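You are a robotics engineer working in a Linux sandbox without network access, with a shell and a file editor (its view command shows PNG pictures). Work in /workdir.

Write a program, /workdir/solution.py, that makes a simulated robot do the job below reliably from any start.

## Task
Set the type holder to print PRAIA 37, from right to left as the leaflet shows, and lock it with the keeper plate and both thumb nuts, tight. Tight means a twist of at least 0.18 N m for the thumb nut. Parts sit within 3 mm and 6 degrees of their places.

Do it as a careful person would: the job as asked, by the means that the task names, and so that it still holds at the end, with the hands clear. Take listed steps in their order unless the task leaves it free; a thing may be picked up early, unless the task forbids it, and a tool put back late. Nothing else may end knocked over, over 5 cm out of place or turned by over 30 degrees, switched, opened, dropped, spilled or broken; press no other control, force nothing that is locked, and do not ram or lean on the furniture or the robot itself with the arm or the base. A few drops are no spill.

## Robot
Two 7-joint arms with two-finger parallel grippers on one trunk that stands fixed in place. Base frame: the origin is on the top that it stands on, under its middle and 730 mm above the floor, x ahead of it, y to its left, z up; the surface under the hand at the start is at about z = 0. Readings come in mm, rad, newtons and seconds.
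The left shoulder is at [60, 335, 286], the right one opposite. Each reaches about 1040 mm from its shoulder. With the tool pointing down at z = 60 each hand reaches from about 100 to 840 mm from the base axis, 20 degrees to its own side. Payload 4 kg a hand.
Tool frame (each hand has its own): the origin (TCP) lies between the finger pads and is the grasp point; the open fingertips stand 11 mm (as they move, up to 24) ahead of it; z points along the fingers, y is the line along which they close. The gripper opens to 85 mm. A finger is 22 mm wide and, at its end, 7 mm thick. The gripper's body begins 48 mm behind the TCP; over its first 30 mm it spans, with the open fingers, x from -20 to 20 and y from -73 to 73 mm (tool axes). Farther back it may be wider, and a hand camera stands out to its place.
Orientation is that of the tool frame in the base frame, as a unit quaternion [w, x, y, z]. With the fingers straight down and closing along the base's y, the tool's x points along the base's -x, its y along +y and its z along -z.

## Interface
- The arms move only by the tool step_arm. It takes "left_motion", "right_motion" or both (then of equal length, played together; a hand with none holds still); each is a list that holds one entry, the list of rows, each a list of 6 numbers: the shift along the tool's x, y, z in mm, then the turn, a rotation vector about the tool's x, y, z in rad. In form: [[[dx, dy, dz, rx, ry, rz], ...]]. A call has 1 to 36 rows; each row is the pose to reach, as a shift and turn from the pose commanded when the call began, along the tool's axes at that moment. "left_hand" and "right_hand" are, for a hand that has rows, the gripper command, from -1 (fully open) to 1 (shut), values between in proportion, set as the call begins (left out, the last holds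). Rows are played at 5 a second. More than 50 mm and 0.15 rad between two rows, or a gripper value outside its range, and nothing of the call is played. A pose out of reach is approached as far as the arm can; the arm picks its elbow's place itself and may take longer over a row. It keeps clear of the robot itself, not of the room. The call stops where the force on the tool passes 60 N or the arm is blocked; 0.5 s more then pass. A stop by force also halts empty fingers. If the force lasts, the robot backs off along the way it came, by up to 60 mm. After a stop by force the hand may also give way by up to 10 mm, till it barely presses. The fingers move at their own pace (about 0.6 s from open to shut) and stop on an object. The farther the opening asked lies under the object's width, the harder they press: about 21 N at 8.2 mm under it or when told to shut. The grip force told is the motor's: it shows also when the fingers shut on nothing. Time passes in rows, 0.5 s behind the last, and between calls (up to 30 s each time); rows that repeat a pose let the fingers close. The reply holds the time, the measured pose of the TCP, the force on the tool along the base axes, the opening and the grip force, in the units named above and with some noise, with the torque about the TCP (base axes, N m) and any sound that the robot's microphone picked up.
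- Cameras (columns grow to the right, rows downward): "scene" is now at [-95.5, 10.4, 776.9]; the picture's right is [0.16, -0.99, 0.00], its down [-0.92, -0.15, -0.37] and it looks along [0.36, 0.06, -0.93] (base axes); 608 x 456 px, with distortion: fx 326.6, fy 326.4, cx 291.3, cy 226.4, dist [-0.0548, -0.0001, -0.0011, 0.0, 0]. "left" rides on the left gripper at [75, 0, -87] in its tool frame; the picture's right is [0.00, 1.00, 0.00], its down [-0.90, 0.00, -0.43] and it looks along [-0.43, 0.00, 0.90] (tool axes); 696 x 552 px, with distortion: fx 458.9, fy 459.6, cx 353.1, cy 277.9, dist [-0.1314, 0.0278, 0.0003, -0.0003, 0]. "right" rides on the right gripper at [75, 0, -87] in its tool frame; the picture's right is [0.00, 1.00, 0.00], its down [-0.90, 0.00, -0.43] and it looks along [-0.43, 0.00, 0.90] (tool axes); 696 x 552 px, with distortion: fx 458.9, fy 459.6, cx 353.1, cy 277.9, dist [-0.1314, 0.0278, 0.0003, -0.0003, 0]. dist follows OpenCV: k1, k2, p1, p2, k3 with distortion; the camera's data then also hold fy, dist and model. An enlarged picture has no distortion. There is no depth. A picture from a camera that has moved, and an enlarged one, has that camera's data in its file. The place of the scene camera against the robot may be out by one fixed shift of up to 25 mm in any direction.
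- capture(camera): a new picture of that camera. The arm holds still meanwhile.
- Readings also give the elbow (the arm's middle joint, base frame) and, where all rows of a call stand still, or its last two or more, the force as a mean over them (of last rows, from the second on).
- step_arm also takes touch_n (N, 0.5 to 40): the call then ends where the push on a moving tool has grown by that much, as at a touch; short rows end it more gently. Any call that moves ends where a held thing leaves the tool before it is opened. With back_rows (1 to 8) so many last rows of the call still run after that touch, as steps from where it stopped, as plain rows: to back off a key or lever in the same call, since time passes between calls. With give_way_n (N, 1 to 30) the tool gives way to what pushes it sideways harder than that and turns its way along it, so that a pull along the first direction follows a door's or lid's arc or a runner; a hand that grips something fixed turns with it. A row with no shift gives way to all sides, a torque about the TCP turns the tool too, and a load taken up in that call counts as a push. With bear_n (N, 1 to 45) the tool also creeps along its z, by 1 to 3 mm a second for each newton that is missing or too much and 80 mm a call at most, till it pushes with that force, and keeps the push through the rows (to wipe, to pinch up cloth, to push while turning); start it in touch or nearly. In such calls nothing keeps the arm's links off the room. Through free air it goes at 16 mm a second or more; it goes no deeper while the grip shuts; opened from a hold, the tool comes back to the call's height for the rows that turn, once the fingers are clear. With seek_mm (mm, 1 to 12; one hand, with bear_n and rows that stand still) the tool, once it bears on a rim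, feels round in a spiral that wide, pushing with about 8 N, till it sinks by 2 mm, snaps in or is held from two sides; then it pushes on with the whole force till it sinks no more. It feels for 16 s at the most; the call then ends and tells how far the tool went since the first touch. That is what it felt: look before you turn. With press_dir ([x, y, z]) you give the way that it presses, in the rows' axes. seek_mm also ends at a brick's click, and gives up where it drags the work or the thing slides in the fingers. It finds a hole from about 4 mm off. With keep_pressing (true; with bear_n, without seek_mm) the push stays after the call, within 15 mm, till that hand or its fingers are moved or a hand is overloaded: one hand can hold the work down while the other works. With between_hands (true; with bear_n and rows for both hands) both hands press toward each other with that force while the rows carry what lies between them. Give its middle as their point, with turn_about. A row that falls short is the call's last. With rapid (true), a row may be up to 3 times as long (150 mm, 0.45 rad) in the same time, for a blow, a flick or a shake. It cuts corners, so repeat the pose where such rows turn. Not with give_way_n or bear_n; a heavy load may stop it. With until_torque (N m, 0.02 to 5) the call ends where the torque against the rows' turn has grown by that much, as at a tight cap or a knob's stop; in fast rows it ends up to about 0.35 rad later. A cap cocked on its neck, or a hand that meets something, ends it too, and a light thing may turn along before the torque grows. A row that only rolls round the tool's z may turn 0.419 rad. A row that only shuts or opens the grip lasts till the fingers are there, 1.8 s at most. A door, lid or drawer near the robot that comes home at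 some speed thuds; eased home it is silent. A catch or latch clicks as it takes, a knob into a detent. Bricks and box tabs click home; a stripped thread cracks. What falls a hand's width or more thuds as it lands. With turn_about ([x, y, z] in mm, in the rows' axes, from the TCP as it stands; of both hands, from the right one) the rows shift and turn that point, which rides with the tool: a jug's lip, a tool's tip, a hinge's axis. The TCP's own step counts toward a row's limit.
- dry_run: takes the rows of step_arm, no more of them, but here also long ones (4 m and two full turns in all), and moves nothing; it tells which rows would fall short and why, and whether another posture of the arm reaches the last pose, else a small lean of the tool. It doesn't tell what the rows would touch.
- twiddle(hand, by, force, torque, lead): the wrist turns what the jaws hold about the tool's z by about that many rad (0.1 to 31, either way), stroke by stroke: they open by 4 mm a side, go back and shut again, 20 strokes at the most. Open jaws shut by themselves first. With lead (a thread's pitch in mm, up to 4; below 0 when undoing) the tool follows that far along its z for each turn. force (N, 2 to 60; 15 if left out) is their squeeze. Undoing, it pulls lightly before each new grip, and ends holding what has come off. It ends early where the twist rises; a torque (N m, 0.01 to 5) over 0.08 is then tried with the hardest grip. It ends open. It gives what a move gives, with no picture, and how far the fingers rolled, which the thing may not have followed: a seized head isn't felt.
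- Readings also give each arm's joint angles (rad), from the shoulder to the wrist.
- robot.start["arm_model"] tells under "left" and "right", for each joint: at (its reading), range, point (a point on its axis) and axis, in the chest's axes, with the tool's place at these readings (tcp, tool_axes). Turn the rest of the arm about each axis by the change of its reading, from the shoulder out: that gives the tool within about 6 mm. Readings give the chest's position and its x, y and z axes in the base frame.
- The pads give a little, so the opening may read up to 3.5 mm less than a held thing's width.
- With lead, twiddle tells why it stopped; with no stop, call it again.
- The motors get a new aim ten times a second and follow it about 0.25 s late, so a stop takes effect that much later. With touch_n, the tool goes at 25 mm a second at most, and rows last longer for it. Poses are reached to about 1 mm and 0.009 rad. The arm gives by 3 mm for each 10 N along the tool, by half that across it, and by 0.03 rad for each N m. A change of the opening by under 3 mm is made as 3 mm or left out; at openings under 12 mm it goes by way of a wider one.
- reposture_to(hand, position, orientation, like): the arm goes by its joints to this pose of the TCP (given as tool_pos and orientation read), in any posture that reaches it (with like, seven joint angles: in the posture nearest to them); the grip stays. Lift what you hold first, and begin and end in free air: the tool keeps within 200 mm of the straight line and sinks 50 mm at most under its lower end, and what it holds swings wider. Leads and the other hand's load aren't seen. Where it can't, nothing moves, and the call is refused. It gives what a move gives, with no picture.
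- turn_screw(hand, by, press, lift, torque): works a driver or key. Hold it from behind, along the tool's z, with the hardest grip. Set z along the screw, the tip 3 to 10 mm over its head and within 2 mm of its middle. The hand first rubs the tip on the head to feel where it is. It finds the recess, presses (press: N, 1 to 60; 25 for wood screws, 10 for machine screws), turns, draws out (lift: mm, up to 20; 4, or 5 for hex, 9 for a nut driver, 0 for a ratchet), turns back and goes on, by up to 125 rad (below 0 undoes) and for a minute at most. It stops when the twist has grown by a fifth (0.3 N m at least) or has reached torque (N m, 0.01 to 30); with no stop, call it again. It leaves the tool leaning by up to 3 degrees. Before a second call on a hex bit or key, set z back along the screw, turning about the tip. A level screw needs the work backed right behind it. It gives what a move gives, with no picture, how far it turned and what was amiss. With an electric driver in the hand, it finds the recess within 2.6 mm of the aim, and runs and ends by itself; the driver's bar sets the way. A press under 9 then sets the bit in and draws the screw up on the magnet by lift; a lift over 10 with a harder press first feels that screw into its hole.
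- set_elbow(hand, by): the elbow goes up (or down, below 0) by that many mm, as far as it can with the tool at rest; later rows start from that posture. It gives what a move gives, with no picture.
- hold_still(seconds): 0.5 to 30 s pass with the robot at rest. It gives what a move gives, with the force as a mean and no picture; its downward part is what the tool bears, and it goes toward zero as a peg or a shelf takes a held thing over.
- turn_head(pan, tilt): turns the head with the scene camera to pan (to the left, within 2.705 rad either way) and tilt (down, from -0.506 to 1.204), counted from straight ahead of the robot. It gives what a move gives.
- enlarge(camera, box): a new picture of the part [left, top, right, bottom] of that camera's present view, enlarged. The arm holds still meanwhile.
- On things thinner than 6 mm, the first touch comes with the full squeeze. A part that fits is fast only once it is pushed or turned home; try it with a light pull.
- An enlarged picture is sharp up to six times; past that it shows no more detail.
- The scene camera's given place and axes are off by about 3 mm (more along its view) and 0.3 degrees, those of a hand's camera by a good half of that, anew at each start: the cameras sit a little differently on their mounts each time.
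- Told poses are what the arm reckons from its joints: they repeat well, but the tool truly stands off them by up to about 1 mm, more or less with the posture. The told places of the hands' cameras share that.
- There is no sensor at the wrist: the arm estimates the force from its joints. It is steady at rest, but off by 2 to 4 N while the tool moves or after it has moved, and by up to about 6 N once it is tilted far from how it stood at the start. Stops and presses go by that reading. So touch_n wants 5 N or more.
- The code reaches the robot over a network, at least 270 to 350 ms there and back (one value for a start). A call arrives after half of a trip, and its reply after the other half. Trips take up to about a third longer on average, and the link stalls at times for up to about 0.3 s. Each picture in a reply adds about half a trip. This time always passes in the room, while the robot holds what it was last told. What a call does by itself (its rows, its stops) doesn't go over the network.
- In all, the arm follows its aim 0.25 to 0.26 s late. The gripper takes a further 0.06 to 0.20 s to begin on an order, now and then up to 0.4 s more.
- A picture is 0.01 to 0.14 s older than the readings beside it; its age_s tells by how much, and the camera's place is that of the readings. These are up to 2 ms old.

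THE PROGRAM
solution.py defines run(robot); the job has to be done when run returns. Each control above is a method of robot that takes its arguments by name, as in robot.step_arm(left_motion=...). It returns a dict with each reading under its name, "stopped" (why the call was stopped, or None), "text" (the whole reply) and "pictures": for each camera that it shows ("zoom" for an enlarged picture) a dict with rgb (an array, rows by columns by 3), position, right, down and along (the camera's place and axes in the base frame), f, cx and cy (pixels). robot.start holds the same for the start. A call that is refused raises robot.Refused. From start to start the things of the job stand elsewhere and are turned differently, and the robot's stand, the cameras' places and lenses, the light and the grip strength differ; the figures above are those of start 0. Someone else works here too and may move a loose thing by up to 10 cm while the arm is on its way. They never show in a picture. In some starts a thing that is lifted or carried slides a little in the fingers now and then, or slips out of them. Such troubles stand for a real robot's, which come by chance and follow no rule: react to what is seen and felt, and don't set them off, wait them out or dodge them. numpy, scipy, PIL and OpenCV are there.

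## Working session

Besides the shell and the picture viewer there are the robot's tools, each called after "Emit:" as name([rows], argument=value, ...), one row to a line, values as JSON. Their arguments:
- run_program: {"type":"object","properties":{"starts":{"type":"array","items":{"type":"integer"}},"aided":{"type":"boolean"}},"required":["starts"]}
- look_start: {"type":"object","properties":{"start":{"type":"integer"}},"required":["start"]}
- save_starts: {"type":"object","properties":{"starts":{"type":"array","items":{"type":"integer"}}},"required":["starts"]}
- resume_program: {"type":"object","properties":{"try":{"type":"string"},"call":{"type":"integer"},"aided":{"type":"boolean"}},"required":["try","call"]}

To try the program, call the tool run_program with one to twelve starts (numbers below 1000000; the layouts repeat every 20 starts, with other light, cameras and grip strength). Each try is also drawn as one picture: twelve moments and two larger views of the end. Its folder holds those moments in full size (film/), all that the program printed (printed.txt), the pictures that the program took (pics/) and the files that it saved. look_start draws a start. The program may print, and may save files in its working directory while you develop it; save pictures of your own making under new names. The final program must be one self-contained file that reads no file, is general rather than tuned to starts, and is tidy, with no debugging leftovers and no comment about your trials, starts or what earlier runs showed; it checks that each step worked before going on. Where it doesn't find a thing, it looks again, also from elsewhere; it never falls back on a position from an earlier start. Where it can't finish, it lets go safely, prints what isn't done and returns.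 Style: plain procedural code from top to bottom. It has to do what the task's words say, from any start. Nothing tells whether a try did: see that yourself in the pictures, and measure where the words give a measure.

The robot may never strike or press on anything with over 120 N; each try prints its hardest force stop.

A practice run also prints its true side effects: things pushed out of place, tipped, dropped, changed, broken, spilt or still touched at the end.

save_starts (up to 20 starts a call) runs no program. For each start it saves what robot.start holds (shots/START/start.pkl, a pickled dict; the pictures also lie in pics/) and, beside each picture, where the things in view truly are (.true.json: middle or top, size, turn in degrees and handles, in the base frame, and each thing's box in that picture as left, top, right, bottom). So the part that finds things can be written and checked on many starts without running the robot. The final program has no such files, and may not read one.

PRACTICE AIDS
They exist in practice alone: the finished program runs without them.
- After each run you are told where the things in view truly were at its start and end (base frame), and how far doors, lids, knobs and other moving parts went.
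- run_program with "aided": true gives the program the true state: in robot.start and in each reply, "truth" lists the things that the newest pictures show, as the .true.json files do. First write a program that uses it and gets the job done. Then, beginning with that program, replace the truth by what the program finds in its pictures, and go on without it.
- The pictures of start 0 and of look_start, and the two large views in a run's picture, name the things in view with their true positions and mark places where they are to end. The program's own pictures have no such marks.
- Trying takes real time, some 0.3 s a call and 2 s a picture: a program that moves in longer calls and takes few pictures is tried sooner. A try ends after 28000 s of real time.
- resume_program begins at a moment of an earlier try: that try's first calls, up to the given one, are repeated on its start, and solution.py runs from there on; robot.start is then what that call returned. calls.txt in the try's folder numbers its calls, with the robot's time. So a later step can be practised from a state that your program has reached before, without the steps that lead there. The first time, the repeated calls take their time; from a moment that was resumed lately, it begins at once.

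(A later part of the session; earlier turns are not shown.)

```bash
cd /workdir; head -23 runs/004_start0/printed.txt | cut -c1-200; ls runs/004_start0; python3 -c "
import pickle,cv2,numpy as np
D=pickle.load(open('runs/004_start0/D.pkl','rb'))
print([(i,d[0]) for i,d in enumerate(D) if 'dist' in d[2]])
sel=[1,2,3,4,6,7,39,41,43,45,46,48]
ims=[cv2.resize(D[i][2]['rgb'][:,:,::-1],(464,368),interpolation=cv2.INTER_AREA) for i in sel]
cv2.imwrite('dev/a.png',np.vstack([np.hstack(ims[k:k+4]) for k in(0,4,8)]))
"
```

```text
0 [0.145, 0.895, -1.126, 1.632, 0.866, 1.189, 1.663] [6.283, -1.571]
1.5707963267948966 [0.12, 1.103, -1.388, 1.679, 1.117, 1.356, 3.009] [6.283, -0.175]
3.141592653589793 [0.218, 1.616, -2.047, 1.691, 1.559, 2.047, 3.056] [6.109, 0.0]
4.71238898038469 [0.22, 1.614, -2.046, 1.691, 1.559, 2.047, 3.056] [6.109, 0.0]
3 0 [349.9, 395.6, 258.9] [-1.438, 0.426, -1.593, 1.96, 0.442, 1.225, 2.826]
STOP stopped in row 13 (right hand): the arm was blocked (hand on the other arm); the commanded pose is now the measured one
3 1.5707963267948966 [348.6, 419.5, 253.9] [-1.637, 0.12, -1.299, 2.018, 0.005, 1.025, 2.018]
3 3.141592653589793 [342.3, 377.9, 191.5] [-1.236, 0.094, -1.016, 2.248, -0.005, 0.716, 1.239]
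7 3.141592653589793 [304.4, 402.9, 192.3] [-1.255, 0.047, -0.951, 2.257, 0.028, 0.808, 1.405]
7 1.5707963267948966 [318.3, 398.7, 192.5] [-1.372, 0.141, -1.18, 2.224, 0.169, 0.82, 2.777]
7 0 [313.4, 385.3, 192.8] [-1.183, 1.091, -2.063, 2.246, 0.951, 1.59, 3.063]
4 0 [309.8, 344.7, 192.0] [-1.051, 1.068, -2.073, 2.276, 0.935, 1.56, 2.894]
4 1.5707963267948966 [314.8, 358.3, 192.5] [-1.299, 0.71, -1.824, 2.257, 0.799, 1.178, 1.747]
4 3.141592653589793 [299.9, 357.8, 186.8] [-1.686, 0.223, -1.773, 2.347, 0.408, 0.771, 0.798]
P 3.141592653589793 [189.0, 563.1, 186.8] [-2.244, 0.728, -1.747, 2.218, 0.773, 1.154, 1.216]
P 1.5707963267948966 [202.9, 558.6, 187.2] [-2.005, 1.093, -2.0, 2.211, 0.956, 1.546, 2.37]
P 0 [199.9, 546.1, 186.8] [-1.677, 1.457, -2.384, 2.251, 0.944, 2.051, 3.061]
I 0 [124.0, 447.9, 182.4] [-1.904, 1.182, -2.515, 2.524, 0.621, 1.672, 2.96]
I 1.5707963267948966 [123.1, 458.5, 182.3] [-2.257, 0.995, -2.314, 2.505, 0.698, 1.431, 2.236]
I 3.141592653589793 [122.0, 458.4, 182.5] [-2.037, 1.159, -2.449, 2.508, 0.67, 1.628, 1.824]
[386.  20.  80.] [0. 0. 0.] [-263.9  438.4  102.5] [0.027, -0.298, 0.954, -0.005] [-0.4, 1.4, -1.3]
[386.  20.  80.] [ 263.9 -438.4 -102.5] [-263.9  438.4  102.5] [0.027, -0.298, 0.954, -0.005] [-0.2, 1.4, -1.4]
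[386.  20.  80.] [ 527.8 -876.8 -205. ] [-263.9  438.4  102.5] [0.027, -0.298, 0.954, -0.005] [-0.3, 1.3, -1.3]
D.pkl
calls.txt
film
film.png
pics
printed.txt
solution.py
[(0, 'holder'), (5, 'holder'), (10, 'holder'), (15, 'holder'), (20, 'R'), (22, 'R'), (24, 'R'), (26, 'A'), (28, 'A'), (30, 'A'), (32, 'L'), (34, 'L'), (36, 'L'), (38, 'nut'), (40, 'nut'), (42, 'nut'), (44, 'plate'), (47, 'plate'), (50, 'plate'), (53, '3'), (55, '3'), (57, '3'), (59, '7'), (61, '7'), (63, '7'), (65, '4'), (67, '4'), (69, '4'), (71, 'P'), (73, 'P'), (75, 'P'), (77, 'I'), (79, 'I'), (81, 'I'), (83, 'grip64.5'), (84, 'grip42.4'), (85, 'grip30.4'), (86, 'grip21.3'), (87, 'grip0.0')]
```

View /workdir/dev/a.png

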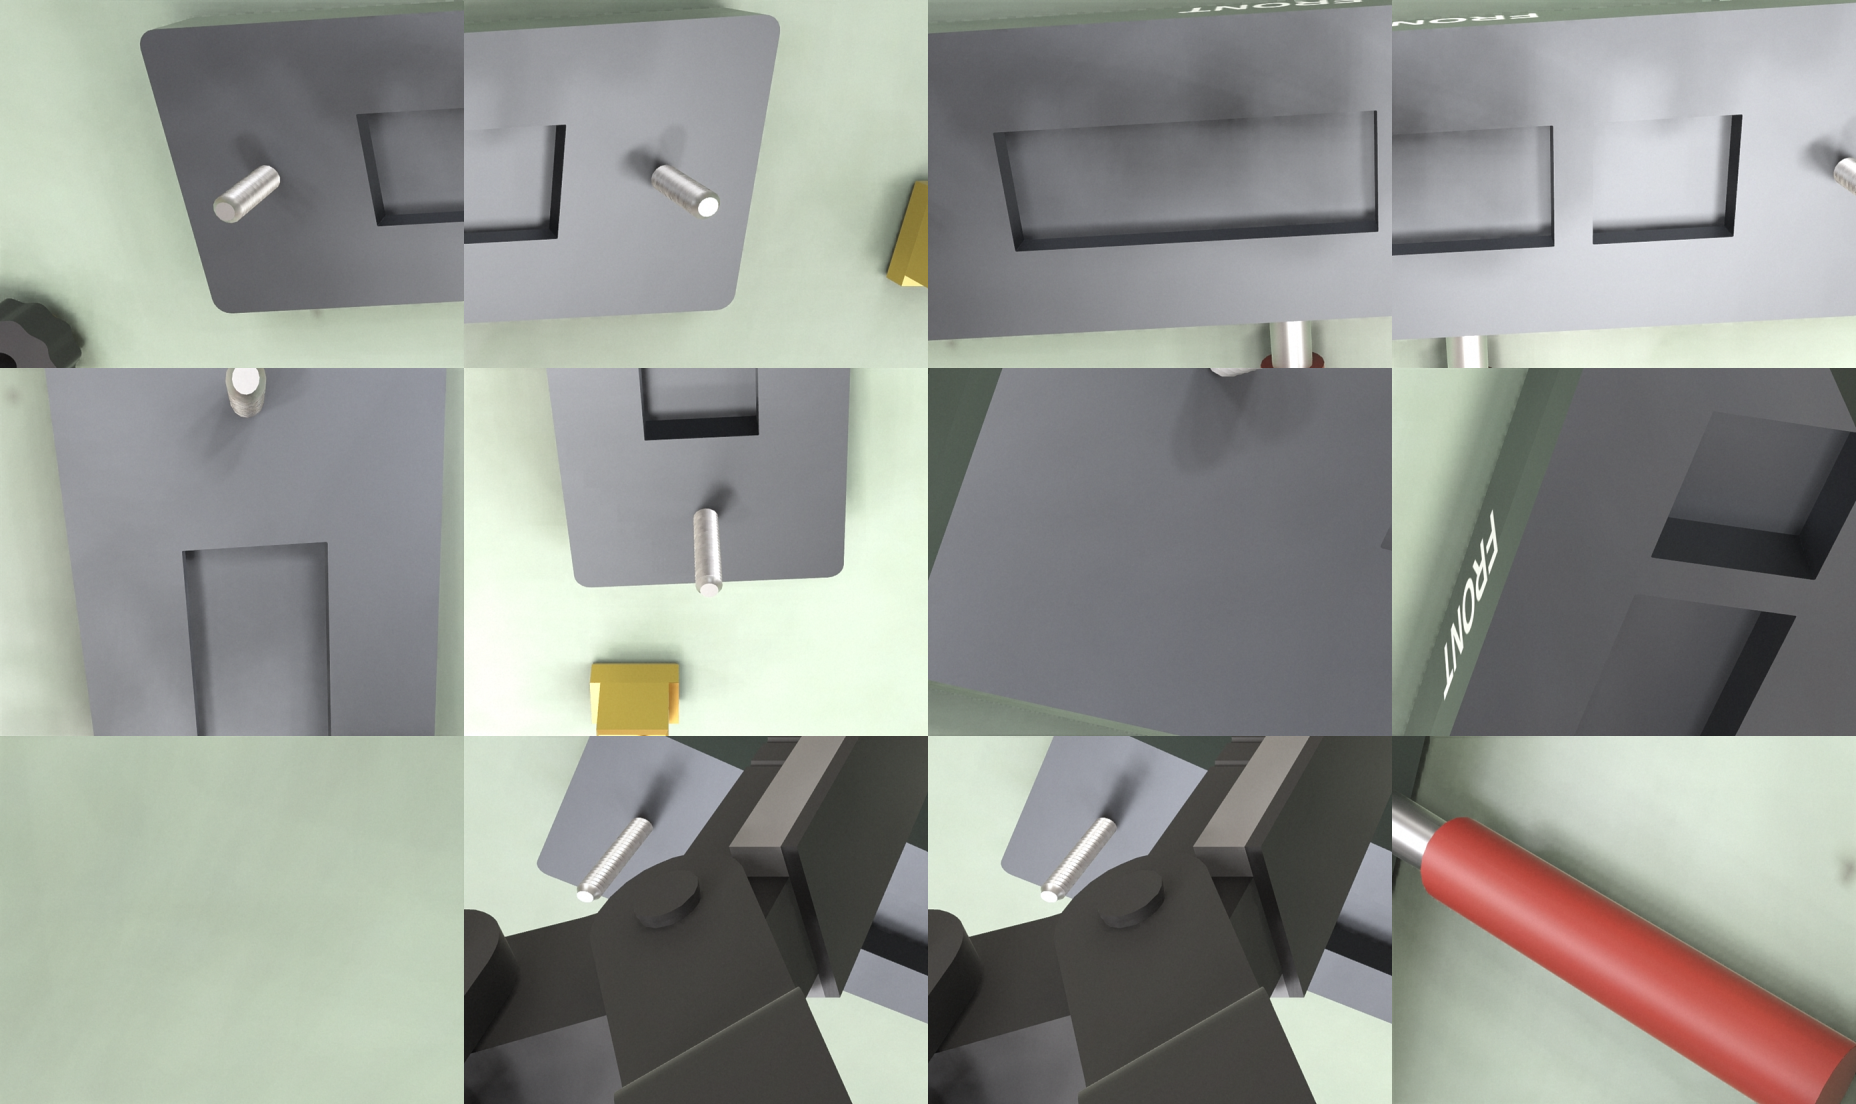

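```bash
cd /workdir; cat > dev/base.py <<'E'
import numpy as np, cv2, json, pickle
from scipy.spatial.transform import Rotation as Rot
S={}
SIDE={'left':1,'right':-1}
def note(r):
    for k,v in r.items():
        if k not in('pictures',): S[k]=v
    return r
def wrap(a): return (a+np.pi)%(2*np.pi)-np.pi
def pose(h):
    q=S[h+'_orientation']
    return np.array(S[h+'_tool_pos'],float),Rot.from_quat([q[1],q[2],q[3],q[0]]).as_matrix()
def down(head,tilt=0):
    return Rot.from_euler('z',head).as_matrix()@np.diag([1.,-1,-1])@Rot.from_euler('y',tilt).as_matrix()
def polar(h,p,R):
    w=p-310*R[:,2]-[60,330*SIDE[h],0]
    head=np.arctan2(R[1,0]+R[0,1],R[0,0]-R[1,1])
    lean=Rot.from_matrix(R@down(head).T).as_rotvec()
    az=np.arctan2(w[1],w[0])
    return np.array([az,np.hypot(w[0],w[1]),p[2],wrap(-SIDE[h]*(head-az)-0.5),lean[0],lean[1]])
def unpolar(h,c):
    R=Rot.from_rotvec([c[4],c[5],0]).as_matrix()@down(c[0]-SIDE[h]*(c[3]+0.5))
    p=np.array([60+c[1]*np.cos(c[0]),330*SIDE[h]+c[1]*np.sin(c[0]),0])+310*R[:,2];p[2]=c[2]
    return p,R
def play(robot,h,poses,grip=None,**kw):
    for k in range(0,len(poses),36):
        p0,R0=pose(h)
        rows=[[float(x) for x in np.r_[R0.T@(p-p0),Rot.from_matrix(R0.T@R).as_rotvec()]] for p,R in poses[k:k+36]]
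        a={h+'_motion':[rows]}
        if grip is not None: a[h+'_hand']=grip
        r=note(robot.step_arm(**a,**kw))
        if r['stopped']: print('STOP',r['stopped']); return r
    return r
def move(robot,h,p,R,grip=None,step=45,**kw):
    p=np.array(p,float)
    a=polar(h,*pose(h));b=polar(h,p,R)
    j=S[h+'_joint angles'][6];a[3]=j+wrap(a[3]-j)
    n=1
    while True:
        P=[unpolar(h,a+(b-a)*i/n) for i in range(n+1)]
        if all(np.linalg.norm(x[0]-y[0])<step and Rot.from_matrix(x[1].T@y[1]).magnitude()<0.14 for x,y in zip(P,P[1:])): break
        n+=1
    r=play(robot,h,P[1:]+P[-1:],grip,**kw)
    if np.linalg.norm(pose(h)[0]-p)>6 and not r['stopped']:
        print(r['text']); raise RuntimeError('short')
    return r
def proj(pic,P):
    d=np.atleast_2d(P)-pic['position']
    x=d@pic['right']/(d@pic['along']);y=d@pic['down']/(d@pic['along'])
    k=pic.get('dist')
    if k is not None:
        r2=x*x+y*y;g=1+k[0]*r2+k[1]*r2*r2+k[4]*r2**3
        x,y=x*g+2*k[2]*x*y+k[3]*(r2+2*x*x),y*g+k[2]*(r2+2*y*y)+2*k[3]*x*y
    return np.c_[pic['f']*x+pic['cx'],pic.get('fy',pic['f'])*y+pic['cy']]
def zoom(robot,h,pic,c,half):
    u,v=proj(pic,np.array(c,float))[0]
    u=np.clip(u,half,696-half);v=np.clip(v,half*.793,552-half*.793)
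    return robot.enlarge(camera=h,box=[int(u-half),int(v-half*.793),int(u+half),int(v+half*.793)])['pictures']['zoom']
E
cat dev/base.py > solution.py; cat >> solution.py <<'E'
def run(robot):
    D=[]
    try: go(robot,D)
    finally: pickle.dump(D,open('D.pkl','wb'))
def go(robot,D):
    note(robot.start)
    def view(h,tag,c,head,z,zooms,back=0,tilt=0):
        head=np.radians(head)
        R=down(head,tilt)
        p=np.array([c[0],c[1],z])-down(head)[:,0]*back
        r=move(robot,h,p,R)
        print(tag,h,np.round(polar(h,p,R)[:4],2),S[h+'_joint angles'],np.round(pose(h)[0]-p,1),S[h+'_elbow'])
        r=note(robot.capture(camera=h));pic=r['pictures'][h]
        D.append((tag,h,pic,pose(h)))
        for cc,half in zooms:
            D.append((tag,h,zoom(robot,h,pic,cc,half),pose(h)))
    move(robot,'left',[200,650,250],down(0))
    move(robot,'right',[200,-650,250],down(0))
    note(robot.turn_head(pan=0,tilt=1.1))
    D.append(('scene','scene',robot.capture(camera='scene')['pictures']['scene'],None))
    move(robot,'right',[380,-100,220],down(0))
    H=np.array([386.5,-0.3,22]);ax=np.array([np.cos(np.radians(-87)),np.sin(np.radians(-87)),0])
    for yaw,z,back in[(-87,110,10),(0,130,20),(93,110,10),(180,130,20)]:
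        view('right','holder',H,yaw,z,[(H+ax*85+[0,0,8],110),(H-ax*85+[0,0,8],110),(H+ax*25,110),(H-ax*35,110)],back)
    move(robot,'right',[380,-100,150],down(np.pi))
    for tag,c in[('R',(301,-128)),('A',(296,-185)),('L',(340,-195))]:
        for yaw in(180,60,-60) if tag!='A' else (-60,60,180):
            view('right',tag,c,yaw,70,[((c[0],c[1],14),70)],10)
    view('right','nut',(442,-166),-90,70,[((442,-166,8),70)],30)
    view('right','nut',(442,-166),90,70,[((442,-166,8),70)],30)
    view('right','nut',(442,-166),180,70,[((442,-166,8),70)],30)
    view('right','nut',(442,-166),90,70,[],-20,-0.6)
    view('right','nut',(442,-166),90,28,[((442,-166,8),80)],-30,-0.6)
    move(robot,'right',[442,-146,150],down(np.pi/2))
    K=np.array([194,21,8.]);ax=np.array([np.cos(np.radians(-158)),np.sin(np.radians(-158)),0])
    for yaw,z,back in[(22,110,20),(112,100,20),(202,110,20)]:
        view('right','plate',K,yaw,z,[(K+ax*75,100),(K-ax*75,100)],back)
    for k,(tag,c) in enumerate([('P',(170,152)),('3',(320,243)),('7',(272,237)),('4',(400,165))]):
        for yaw in (200,90,-20)[::1-2*(k%2)]:
            view('right',tag,c,yaw,70,[((c[0],c[1],14),70)],10)
    move(robot,'right',[380,100,220],down(0))
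    move(robot,'right',[200,-650,250],down(0))
    move(robot,'left',[350,250,150],down(0))
    for k,(tag,c) in enumerate([('I',(188,-228))]):
        for yaw in (0,-114,-204):
            view('left',tag,c,yaw,70,[((c[0],c[1],14),70)],10)
    move(robot,'left',[300,100,100],down(-np.pi/2))
    for tgt in([386,20,80],[386,20,70],[386.3,20,70],[386.6,20,70],[386.3,20,70],[386,20,70],[386,21,70],[386,21,100],[386,21,70]):
        tgt=np.array(tgt,float)
        for k in range(3):
            r=move(robot,'left',tgt,down(-np.pi/2),step=15)
            e=tgt-pose('left')[0]
            print(tgt,np.round(-e,2),S['left_orientation'],S['left_wrist_force'],S['clock'])
    for g in(-0.5,0,0.3,0.5,1):
        r=move(robot,'left',[300,100,100],down(-np.pi/2),grip=g)
        r=move(robot,'left',[300,100,100],down(-np.pi/2),grip=g)
        print(g,S['left_opening'],S['left_gripper_force'])
        D.append(('grip%.1f'%S['left_opening'],'left',robot.capture(camera='left')['pictures']['left'],pose('left')))
E
```

```text
(no output)
```

Emit:
run_program(starts=[0], aided=true)

```text
start 0: the program crashed; ended at 183 s after 122 calls; force stops 0; side effects: none; picture: runs/005_start0/film.png
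truly, at the start (base frame, mm): type holder middle [431.0, 2.0, 23.0], turned -87.0 degrees; letter p slug middle [170.0, 152.0, 12.0], turned -177.0 degrees; letter r slug middle [301.0, -128.0, 12.0], turned 174.0 degrees; letter a slug middle [296.0, -185.0, 12.0], turned 140.0 degrees; letter i slug middle [188.0, -228.0, 12.0], turned 156.0 degrees; letter a slug middle [152.0, 269.0, 12.0], turned -125.0 degrees; figure three slug middle [320.0, 243.0, 12.0], turned 1.0 degrees; figure seven slug middle [272.0, 237.0, 12.0], turned 172.0 degrees; keeper plate middle [194.0, 21.0, 4.0], turned -158.0 degrees; thumb nut middle [442.0, -166.0, 8.0], turned 79.0 degrees; thumb nut middle [369.0, -243.0, 8.0], turned -50.0 degrees; heel tip middle [360.0, -418.0, 135.0], turned -90.0 degrees; heel lift middle [360.0, -418.0, 126.0], turned -90.0 degrees; heel trim middle [360.0, -418.0, 118.0], turned -90.0 degrees; cracked heel block middle [360.0, -418.0, 101.0], turned -90.0 degrees; heel leaflet middle [629.0, -248.0, 133.0], turned -90.0 degrees
truly, at the end (base frame, mm): type holder middle [431.0, 2.0, 23.0], turned -87.0 degrees; letter p slug middle [170.0, 152.0, 12.0], turned -177.0 degrees; letter r slug middle [301.0, -128.0, 12.0], turned 174.0 degrees; letter a slug middle [296.0, -185.0, 12.0], turned 140.0 degrees; letter i slug middle [188.0, -228.0, 12.0], turned 156.0 degrees; letter a slug middle [152.0, 269.0, 12.0], turned -125.0 degrees; figure three slug middle [320.0, 243.0, 12.0], turned 1.0 degrees; figure seven slug middle [272.0, 237.0, 12.0], turned 172.0 degrees; keeper plate middle [194.0, 21.0, 4.0], turned -158.0 degrees; thumb nut middle [442.0, -166.0, 8.0], turned 79.0 degrees; thumb nut middle [369.0, -243.0, 8.0], turned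 -50.0 degrees; lasted sandal middle [360.0, -508.0, 74.0], turned -90.0 degrees; scrap tray middle [320.0, -745.0, 15.0], turned -90.0 degrees; heel tip middle [360.0, -418.0, 135.0], turned -90.0 degrees; heel lift middle [360.0, -418.0, 126.0], turned -90.0 degrees; heel trim middle [360.0, -418.0, 118.0], turned -90.0 degrees
+00  6.2014e+02  7.0000e+01 -7.0000e-02] [0.951, 1.005, -0.431, 1.089, 0.4, 1.127, 0.201] [-0.6  0.9  0.6] [271.1, -45.9, 512.8]
3 right [  1.13 636.27  70.     1.86] [0.826, 1.133, -0.82, 1.009, 0.764, 1.265, 1.958] [ 0.3 -0.2 -0.4] [323.1, -56.0, 467.9]
7 right [  1.2  611.88  70.     1.79] [0.857, 1.082, -0.815, 1.14, 0.759, 1.204, 1.843] [-0.6 -0.   0.5] [307.1, -55.0, 487.0]
7 right [ 1.2100e+00  5.9598e+02  7.0000e+01 -1.4000e-01] [1.004, 0.949, -0.415, 1.215, 0.382, 1.058, 0.119] [ 0.1 -0.4  0.2] [247.9, -46.0, 533.1]
7 right [  1.23 605.33  70.    -2.08] [1.26, 0.92, 0.065, 1.189, -0.056, 1.031, -1.541] [ 0.3  0.6 -0.1] [167.0, -12.8, 540.2]
4 right [  0.99 598.1   70.    -1.83] [1.007, 0.906, 0.052, 1.222, -0.049, 1.016, -1.297] [ 0.6 -0.5 -0.3] [241.0, -53.0, 545.0]
4 right [9.600e-01 5.923e+02 7.000e+01 1.100e-01] [0.75, 0.944, -0.431, 1.232, 0.401, 1.052, 0.347] [-0.6 -0.3  0.1] [312.0, -102.9, 535.1]
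4 right [  0.96 608.69  70.     2.03] [0.609, 1.086, -0.826, 1.148, 0.766, 1.206, 2.086] [-0.1  0.9 -0.2] [367.8, -124.0, 486.9]
clock: 182.4
left_tool_pos: [199.5, 649.8, 251.0]
left_orientation: [0.001, 1.0, -0.002, 0.0]
left_wrist_force: [-0.7, 1.4, -0.6]
left_moment: [-0.35, -0.23, -0.04]
left_opening: 85.3
left_gripper_force: 0.1
left_joint angles: [-0.827, 0.162, 0.393, 1.881, -0.07, 1.112, 1.25]
left_elbow: [104.0, 386.0, 700.9]
right_tool_pos: [196.0, -648.6, 254.8]
right_orientation: [0.003, 1.0, -0.002, -0.002]
right_wrist_force: [-0.6, 1.4, 0.7]
right_moment: [-0.26, -0.04, 0.02]
right_opening: 85.3
right_gripper_force: 0.0
right_joint angles: [-0.929, 0.147, 0.274, 1.883, -0.038, 1.114, 1.213]
right_elbow: [93.0, -384.0, 701.9]
right joints allow a turn about the tool's z of: [4.363, -1.92]
chest position: [-0.0, -0.1, 285.5]
chest axes: [[1.0, -0.0001, 0.0], [0.0001, 1.0, 0.0], [0.0, 0.0, 1.0]]
head pan, tilt: [0.0, 1.101]
Traceback (most recent call last):
  File "solution.py", line 61, in run
    try: go(robot,D)
         ~~^^^^^^^^^
  File "solution.py", line 100, in go
    move(robot,'right',[200,-650,250],down(0))
    ~~~~^^^^^^^^^^^^^^^^^^^^^^^^^^^^^^^^^^^^^^
  File "solution.py", line 45, in move
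    print(r['text']); raise RuntimeError('short')
                      ^^^^^^^^^^^^^^^^^^^^^^^^^^^
RuntimeError: short
```

```bash
cd /workdir; head -22 runs/005_start0/printed.txt | sed 's/  */ /g' | cut -c1-170; python3 -c "
import pickle,cv2,numpy as np
D=pickle.load(open('runs/005_start0/D.pkl','rb'))
print([(i,d[0]) for i,d in enumerate(D) if 'dist' in d[2]])
sel=[0,28,34,40,47,49,50,53,58,70,76,46]
ims=[cv2.resize(D[i][2]['rgb'][:,:,::-1],(464,368),interpolation=cv2.INTER_AREA) for i in sel]
cv2.imwrite('dev/a.png',np.vstack([np.hstack(ims[k:k+4]) for k in(0,4,8)]))
"
```

```text
holder right [ 0.81 470.79 110. -2.82] [0.572, 0.641, -0.358, 1.696, 0.286, 0.853, -2.578] [1.1 0.3 0.1] [273.1, -199.9, 625.0]
holder right [ 0.82 450.16 130. -1.32] [0.316, 0.679, -0.789, 1.742, 0.574, 0.963, -1.333] [ 0.4 -0.9 0.1] [310.0, -256.1, 616.1]
holder right [7.7000e-01 4.5734e+02 1.1000e+02 3.5000e-01] [0.124, 0.922, -1.152, 1.728, 0.923, 1.143, 0.063] [-0.2 0.3 -0.2] [389.9, -298.1, 545.1]
holder right [ 0.76 478.29 130. 1.88] [0.079, 1.101, -1.429, 1.628, 1.098, 1.414, 1.504] [0.2 0.2 0.1] [432.0, -312.0, 481.9]
R right [ 0.68 322.19 70. 1.96] [-0.162, 1.068, -1.436, 2.206, 1.216, 1.185, 1.208] [0. 0. 0.7] [418.9, -400.0, 494.0]
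R right [ 6.9000e-01 3.0508e+02 7.0000e+01 -1.4000e-01] [-0.072, 0.752, -1.101, 2.267, 1.038, 0.787, -0.719] [ 0.3 -0. -0.6] [341.9, -359.1, 597.0]
R right [ 0.73 316.34 70. -2.28] [0.298, 0.524, -0.562, 2.243, 0.564, 0.51, -2.347] [-0.6 0.1 0.5] [259.8, -274.9, 652.0]
A right [ 0.59 277.44 70. -2.13] [0.164, 0.471, -0.543, 2.354, 0.579, 0.445, -2.239] [ 0.2 -0.5 -0.3] [247.1, -305.0, 662.1]
A right [5.3000e-01 2.6823e+02 7.0000e+01 1.0000e-02] [-0.243, 0.691, -1.103, 2.379, 1.063, 0.714, -0.628] [0. 0.4 0.1] [313.8, -402.0, 614.1]
A right [ 0.53 285.55 70. 2.11] [-0.337, 1.04, -1.461, 2.318, 1.222, 1.143, 1.269] [-0.3 0. 0.3] [396.0, -460.0, 504.9]
L right [ 0.44 319.88 70. 2.21] [-0.41, 1.08, -1.45, 2.217, 1.23, 1.194, 1.429] [ 0.5 -0.5 -0.3] [393.0, -486.9, 489.0]
L right [4.3000e-01 3.0263e+02 7.0000e+01 1.2000e-01] [-0.333, 0.759, -1.121, 2.267, 1.038, 0.803, -0.466] [0.1 0.7 0.8] [327.0, -432.0, 594.9]
L right [ 0.48 310.26 70. -2.03] [0.035, 0.524, -0.583, 2.26, 0.593, 0.503, -2.131] [-0.2 0.4 -0.1] [267.1, -328.9, 652.0]
nut right [ 0.47 428.44 70. -2.54] [0.164, 0.665, -0.442, 1.878, 0.421, 0.695, -2.426] [ 0.1 -1. -1.3] [315.1, -294.2, 619.1]
nut right [3.4000e-01 4.0482e+02 7.0000e+01 7.3000e-01] [-0.375, 0.97, -1.197, 1.946, 1.079, 1.063, 0.244] [0. 0. 0.4] [377.0, -465.1, 528.1]
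nut right [3.8000e-01 4.4344e+02 7.0000e+01 2.2600e+00] [-0.335, 1.189, -1.407, 1.813, 1.23, 1.335, 1.737] [-0.9 0.1 0.2] [422.9, -468.0, 448.0]
nut right [7.5000e-01 5.2425e+02 7.0000e+01 3.2000e-01] [0.279, 1.07, -0.888, 1.55, 1.016, 1.593, 0.098] [ 0.9 -0.1 0.2] [415.0, -235.9, 491.9]
nut right [7.7000e-01 5.3114e+02 2.8000e+01 3.0000e-01] [0.316, 1.147, -0.845, 1.524, 1.042, 1.543, 0.07] [-0.4 0.6 -0.1] [425.0, -218.2, 463.1]
plate right [ 1.25 362.39 110. -1.36] [1.051, 0.442, -0.258, 2.063, 0.185, 0.656, -1.051] [-0.1 1. -0.7] [154.0, -177.9, 666.9]
plate right [1.1700e+00 3.6131e+02 1.0000e+02 2.9000e-01] [0.67, 0.548, -0.677, 2.066, 0.527, 0.702, 0.262] [ 0.5 -0.4 -0.4] [233.1, -201.0, 646.9]
plate right [ 1.17 389.6 110. 1.86] [0.463, 0.759, -1.087, 1.958, 0.833, 0.962, 1.56] [-0.1 0. -0.2] [319.9, -210.1, 594.7]
P right [ 1.33 499.89 70. 1.66] [0.808, 0.963, -0.955, 1.606, 0.885, 1.061, 1.463] [-0.3 0.6 -0.8] [302.0, -88.0, 529.9]
[(0, 'scene'), (1, 'holder'), (6, 'holder'), (11, 'holder'), (16, 'holder'), (21, 'R'), (23, 'R'), (25, 'R'), (27, 'A'), (29, 'A'), (31, 'A'), (33, 'L'), (35, 'L'), (37, 'L'), (39, 'nut'), (41, 'nut'), (43, 'nut'), (45, 'nut'), (46, 'nut'), (48, 'plate'), (51, 'plate'), (54, 'plate'), (57, 'P'), (59, 'P'), (61, 'P'), (63, '3'), (65, '3'), (67, '3'), (69, '7'), (71, '7'), (73, '7'), (75, '4'), (77, '4'), (79, '4')]
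```

View /workdir/dev/a.png

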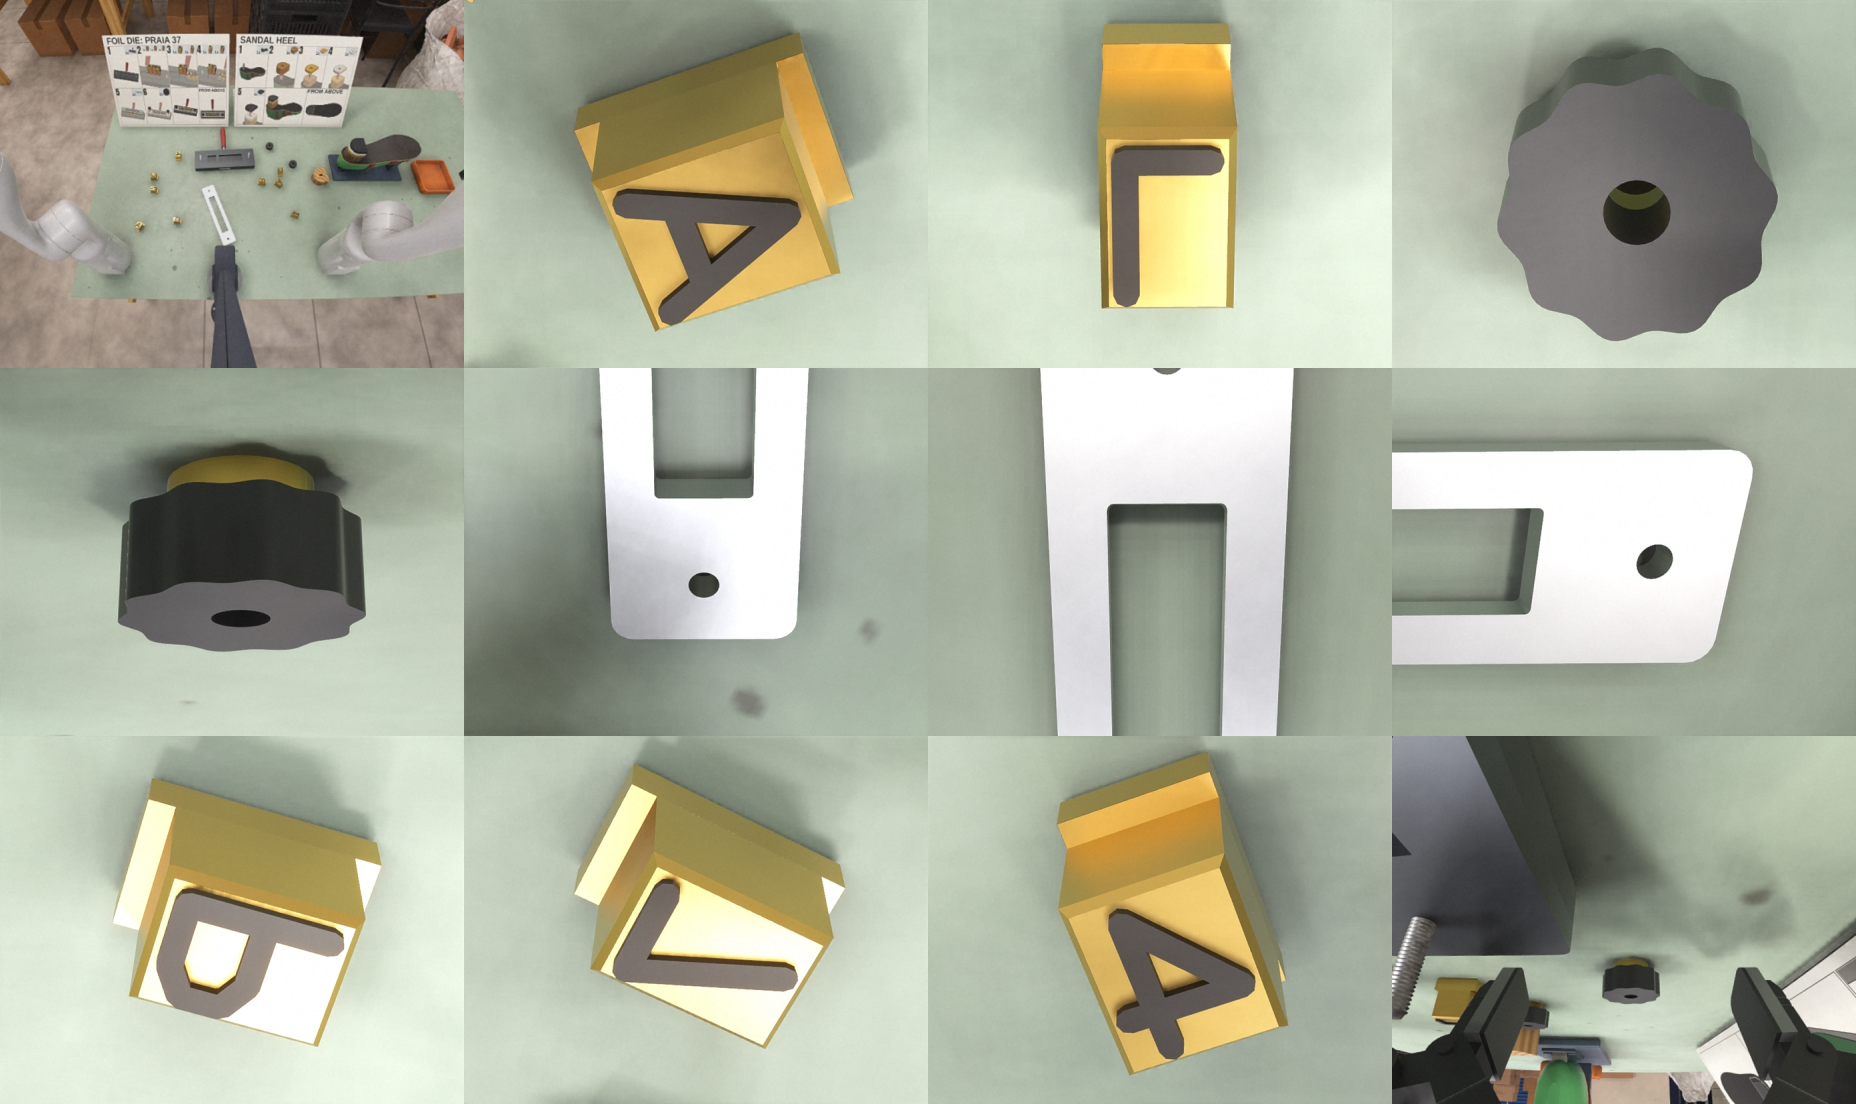

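```bash
cd /workdir; cat > dev/ortho.py <<'E'
from base import *
D=pickle.load(open('../runs/005_start0/D.pkl','rb'))
def loadpic(f):
    p=json.load(open(f+'.json'))
    p={k:(np.array(v) if isinstance(v,list) else v) for k,v in p.items()}
    p['rgb']=cv2.imread(f+'.png')[:,:,::-1].copy();return p
def ortho(pic,c,yaw,z,hx,hy,s,grid=None):
    xs=np.arange(-hx,hx,1/s);ys=-np.arange(-hy,hy,1/s)
    X,Y=np.meshgrid(xs,ys);a=np.radians(yaw)
    P=np.c_[c[0]+X.ravel()*np.cos(a)-Y.ravel()*np.sin(a),c[1]+X.ravel()*np.sin(a)+Y.ravel()*np.cos(a),np.full(X.size,z)]
    uv=proj(pic,P).reshape(*X.shape,2).astype(np.float32)
    im=cv2.remap(np.ascontiguousarray(pic['rgb'][:,:,::-1]),uv,None,cv2.INTER_LINEAR)
    if grid:
        for x in np.arange(-(hx//grid)*grid,hx,grid):
            for y in np.arange(-(hy//grid)*grid,hy,grid):
                cv2.circle(im,(int((x+hx)*s),int((y+hy)*s)),1,(255,0,0) if x*y else (0,0,255),-1)
    return im
if __name__=='__main__':
    a=ortho(D[6][2],(386.5,-0.3),-87,22,112,40,8,10)
    b=ortho(D[51][2],(194,21),-158,8,112,25,8,10)
    g=[ortho(p,c,y,24.5,11.2,13,20,2) for p,c,y in[(D[60][2],(170,152),-177),(D[24][2],(301,-128),174),(D[30][2],(296,-185),140),(loadpic('../runs/003_start0/pics/044_zoom'),(188,-228),156),(D[66][2],(320,243),1),(D[72][2],(272,237),172),(D[78][2],(400,165),-90),(D[36][2],(340,-195),-90)]]
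    g=[x[:,:448] for x in g]
    cv2.imwrite('a.png',np.vstack([a,b]));cv2.imwrite('b.png',np.vstack([np.hstack(g[:4]),np.hstack(g[4:])]))
E
cd dev; python3 ortho.py
```

```text
(no output)
```

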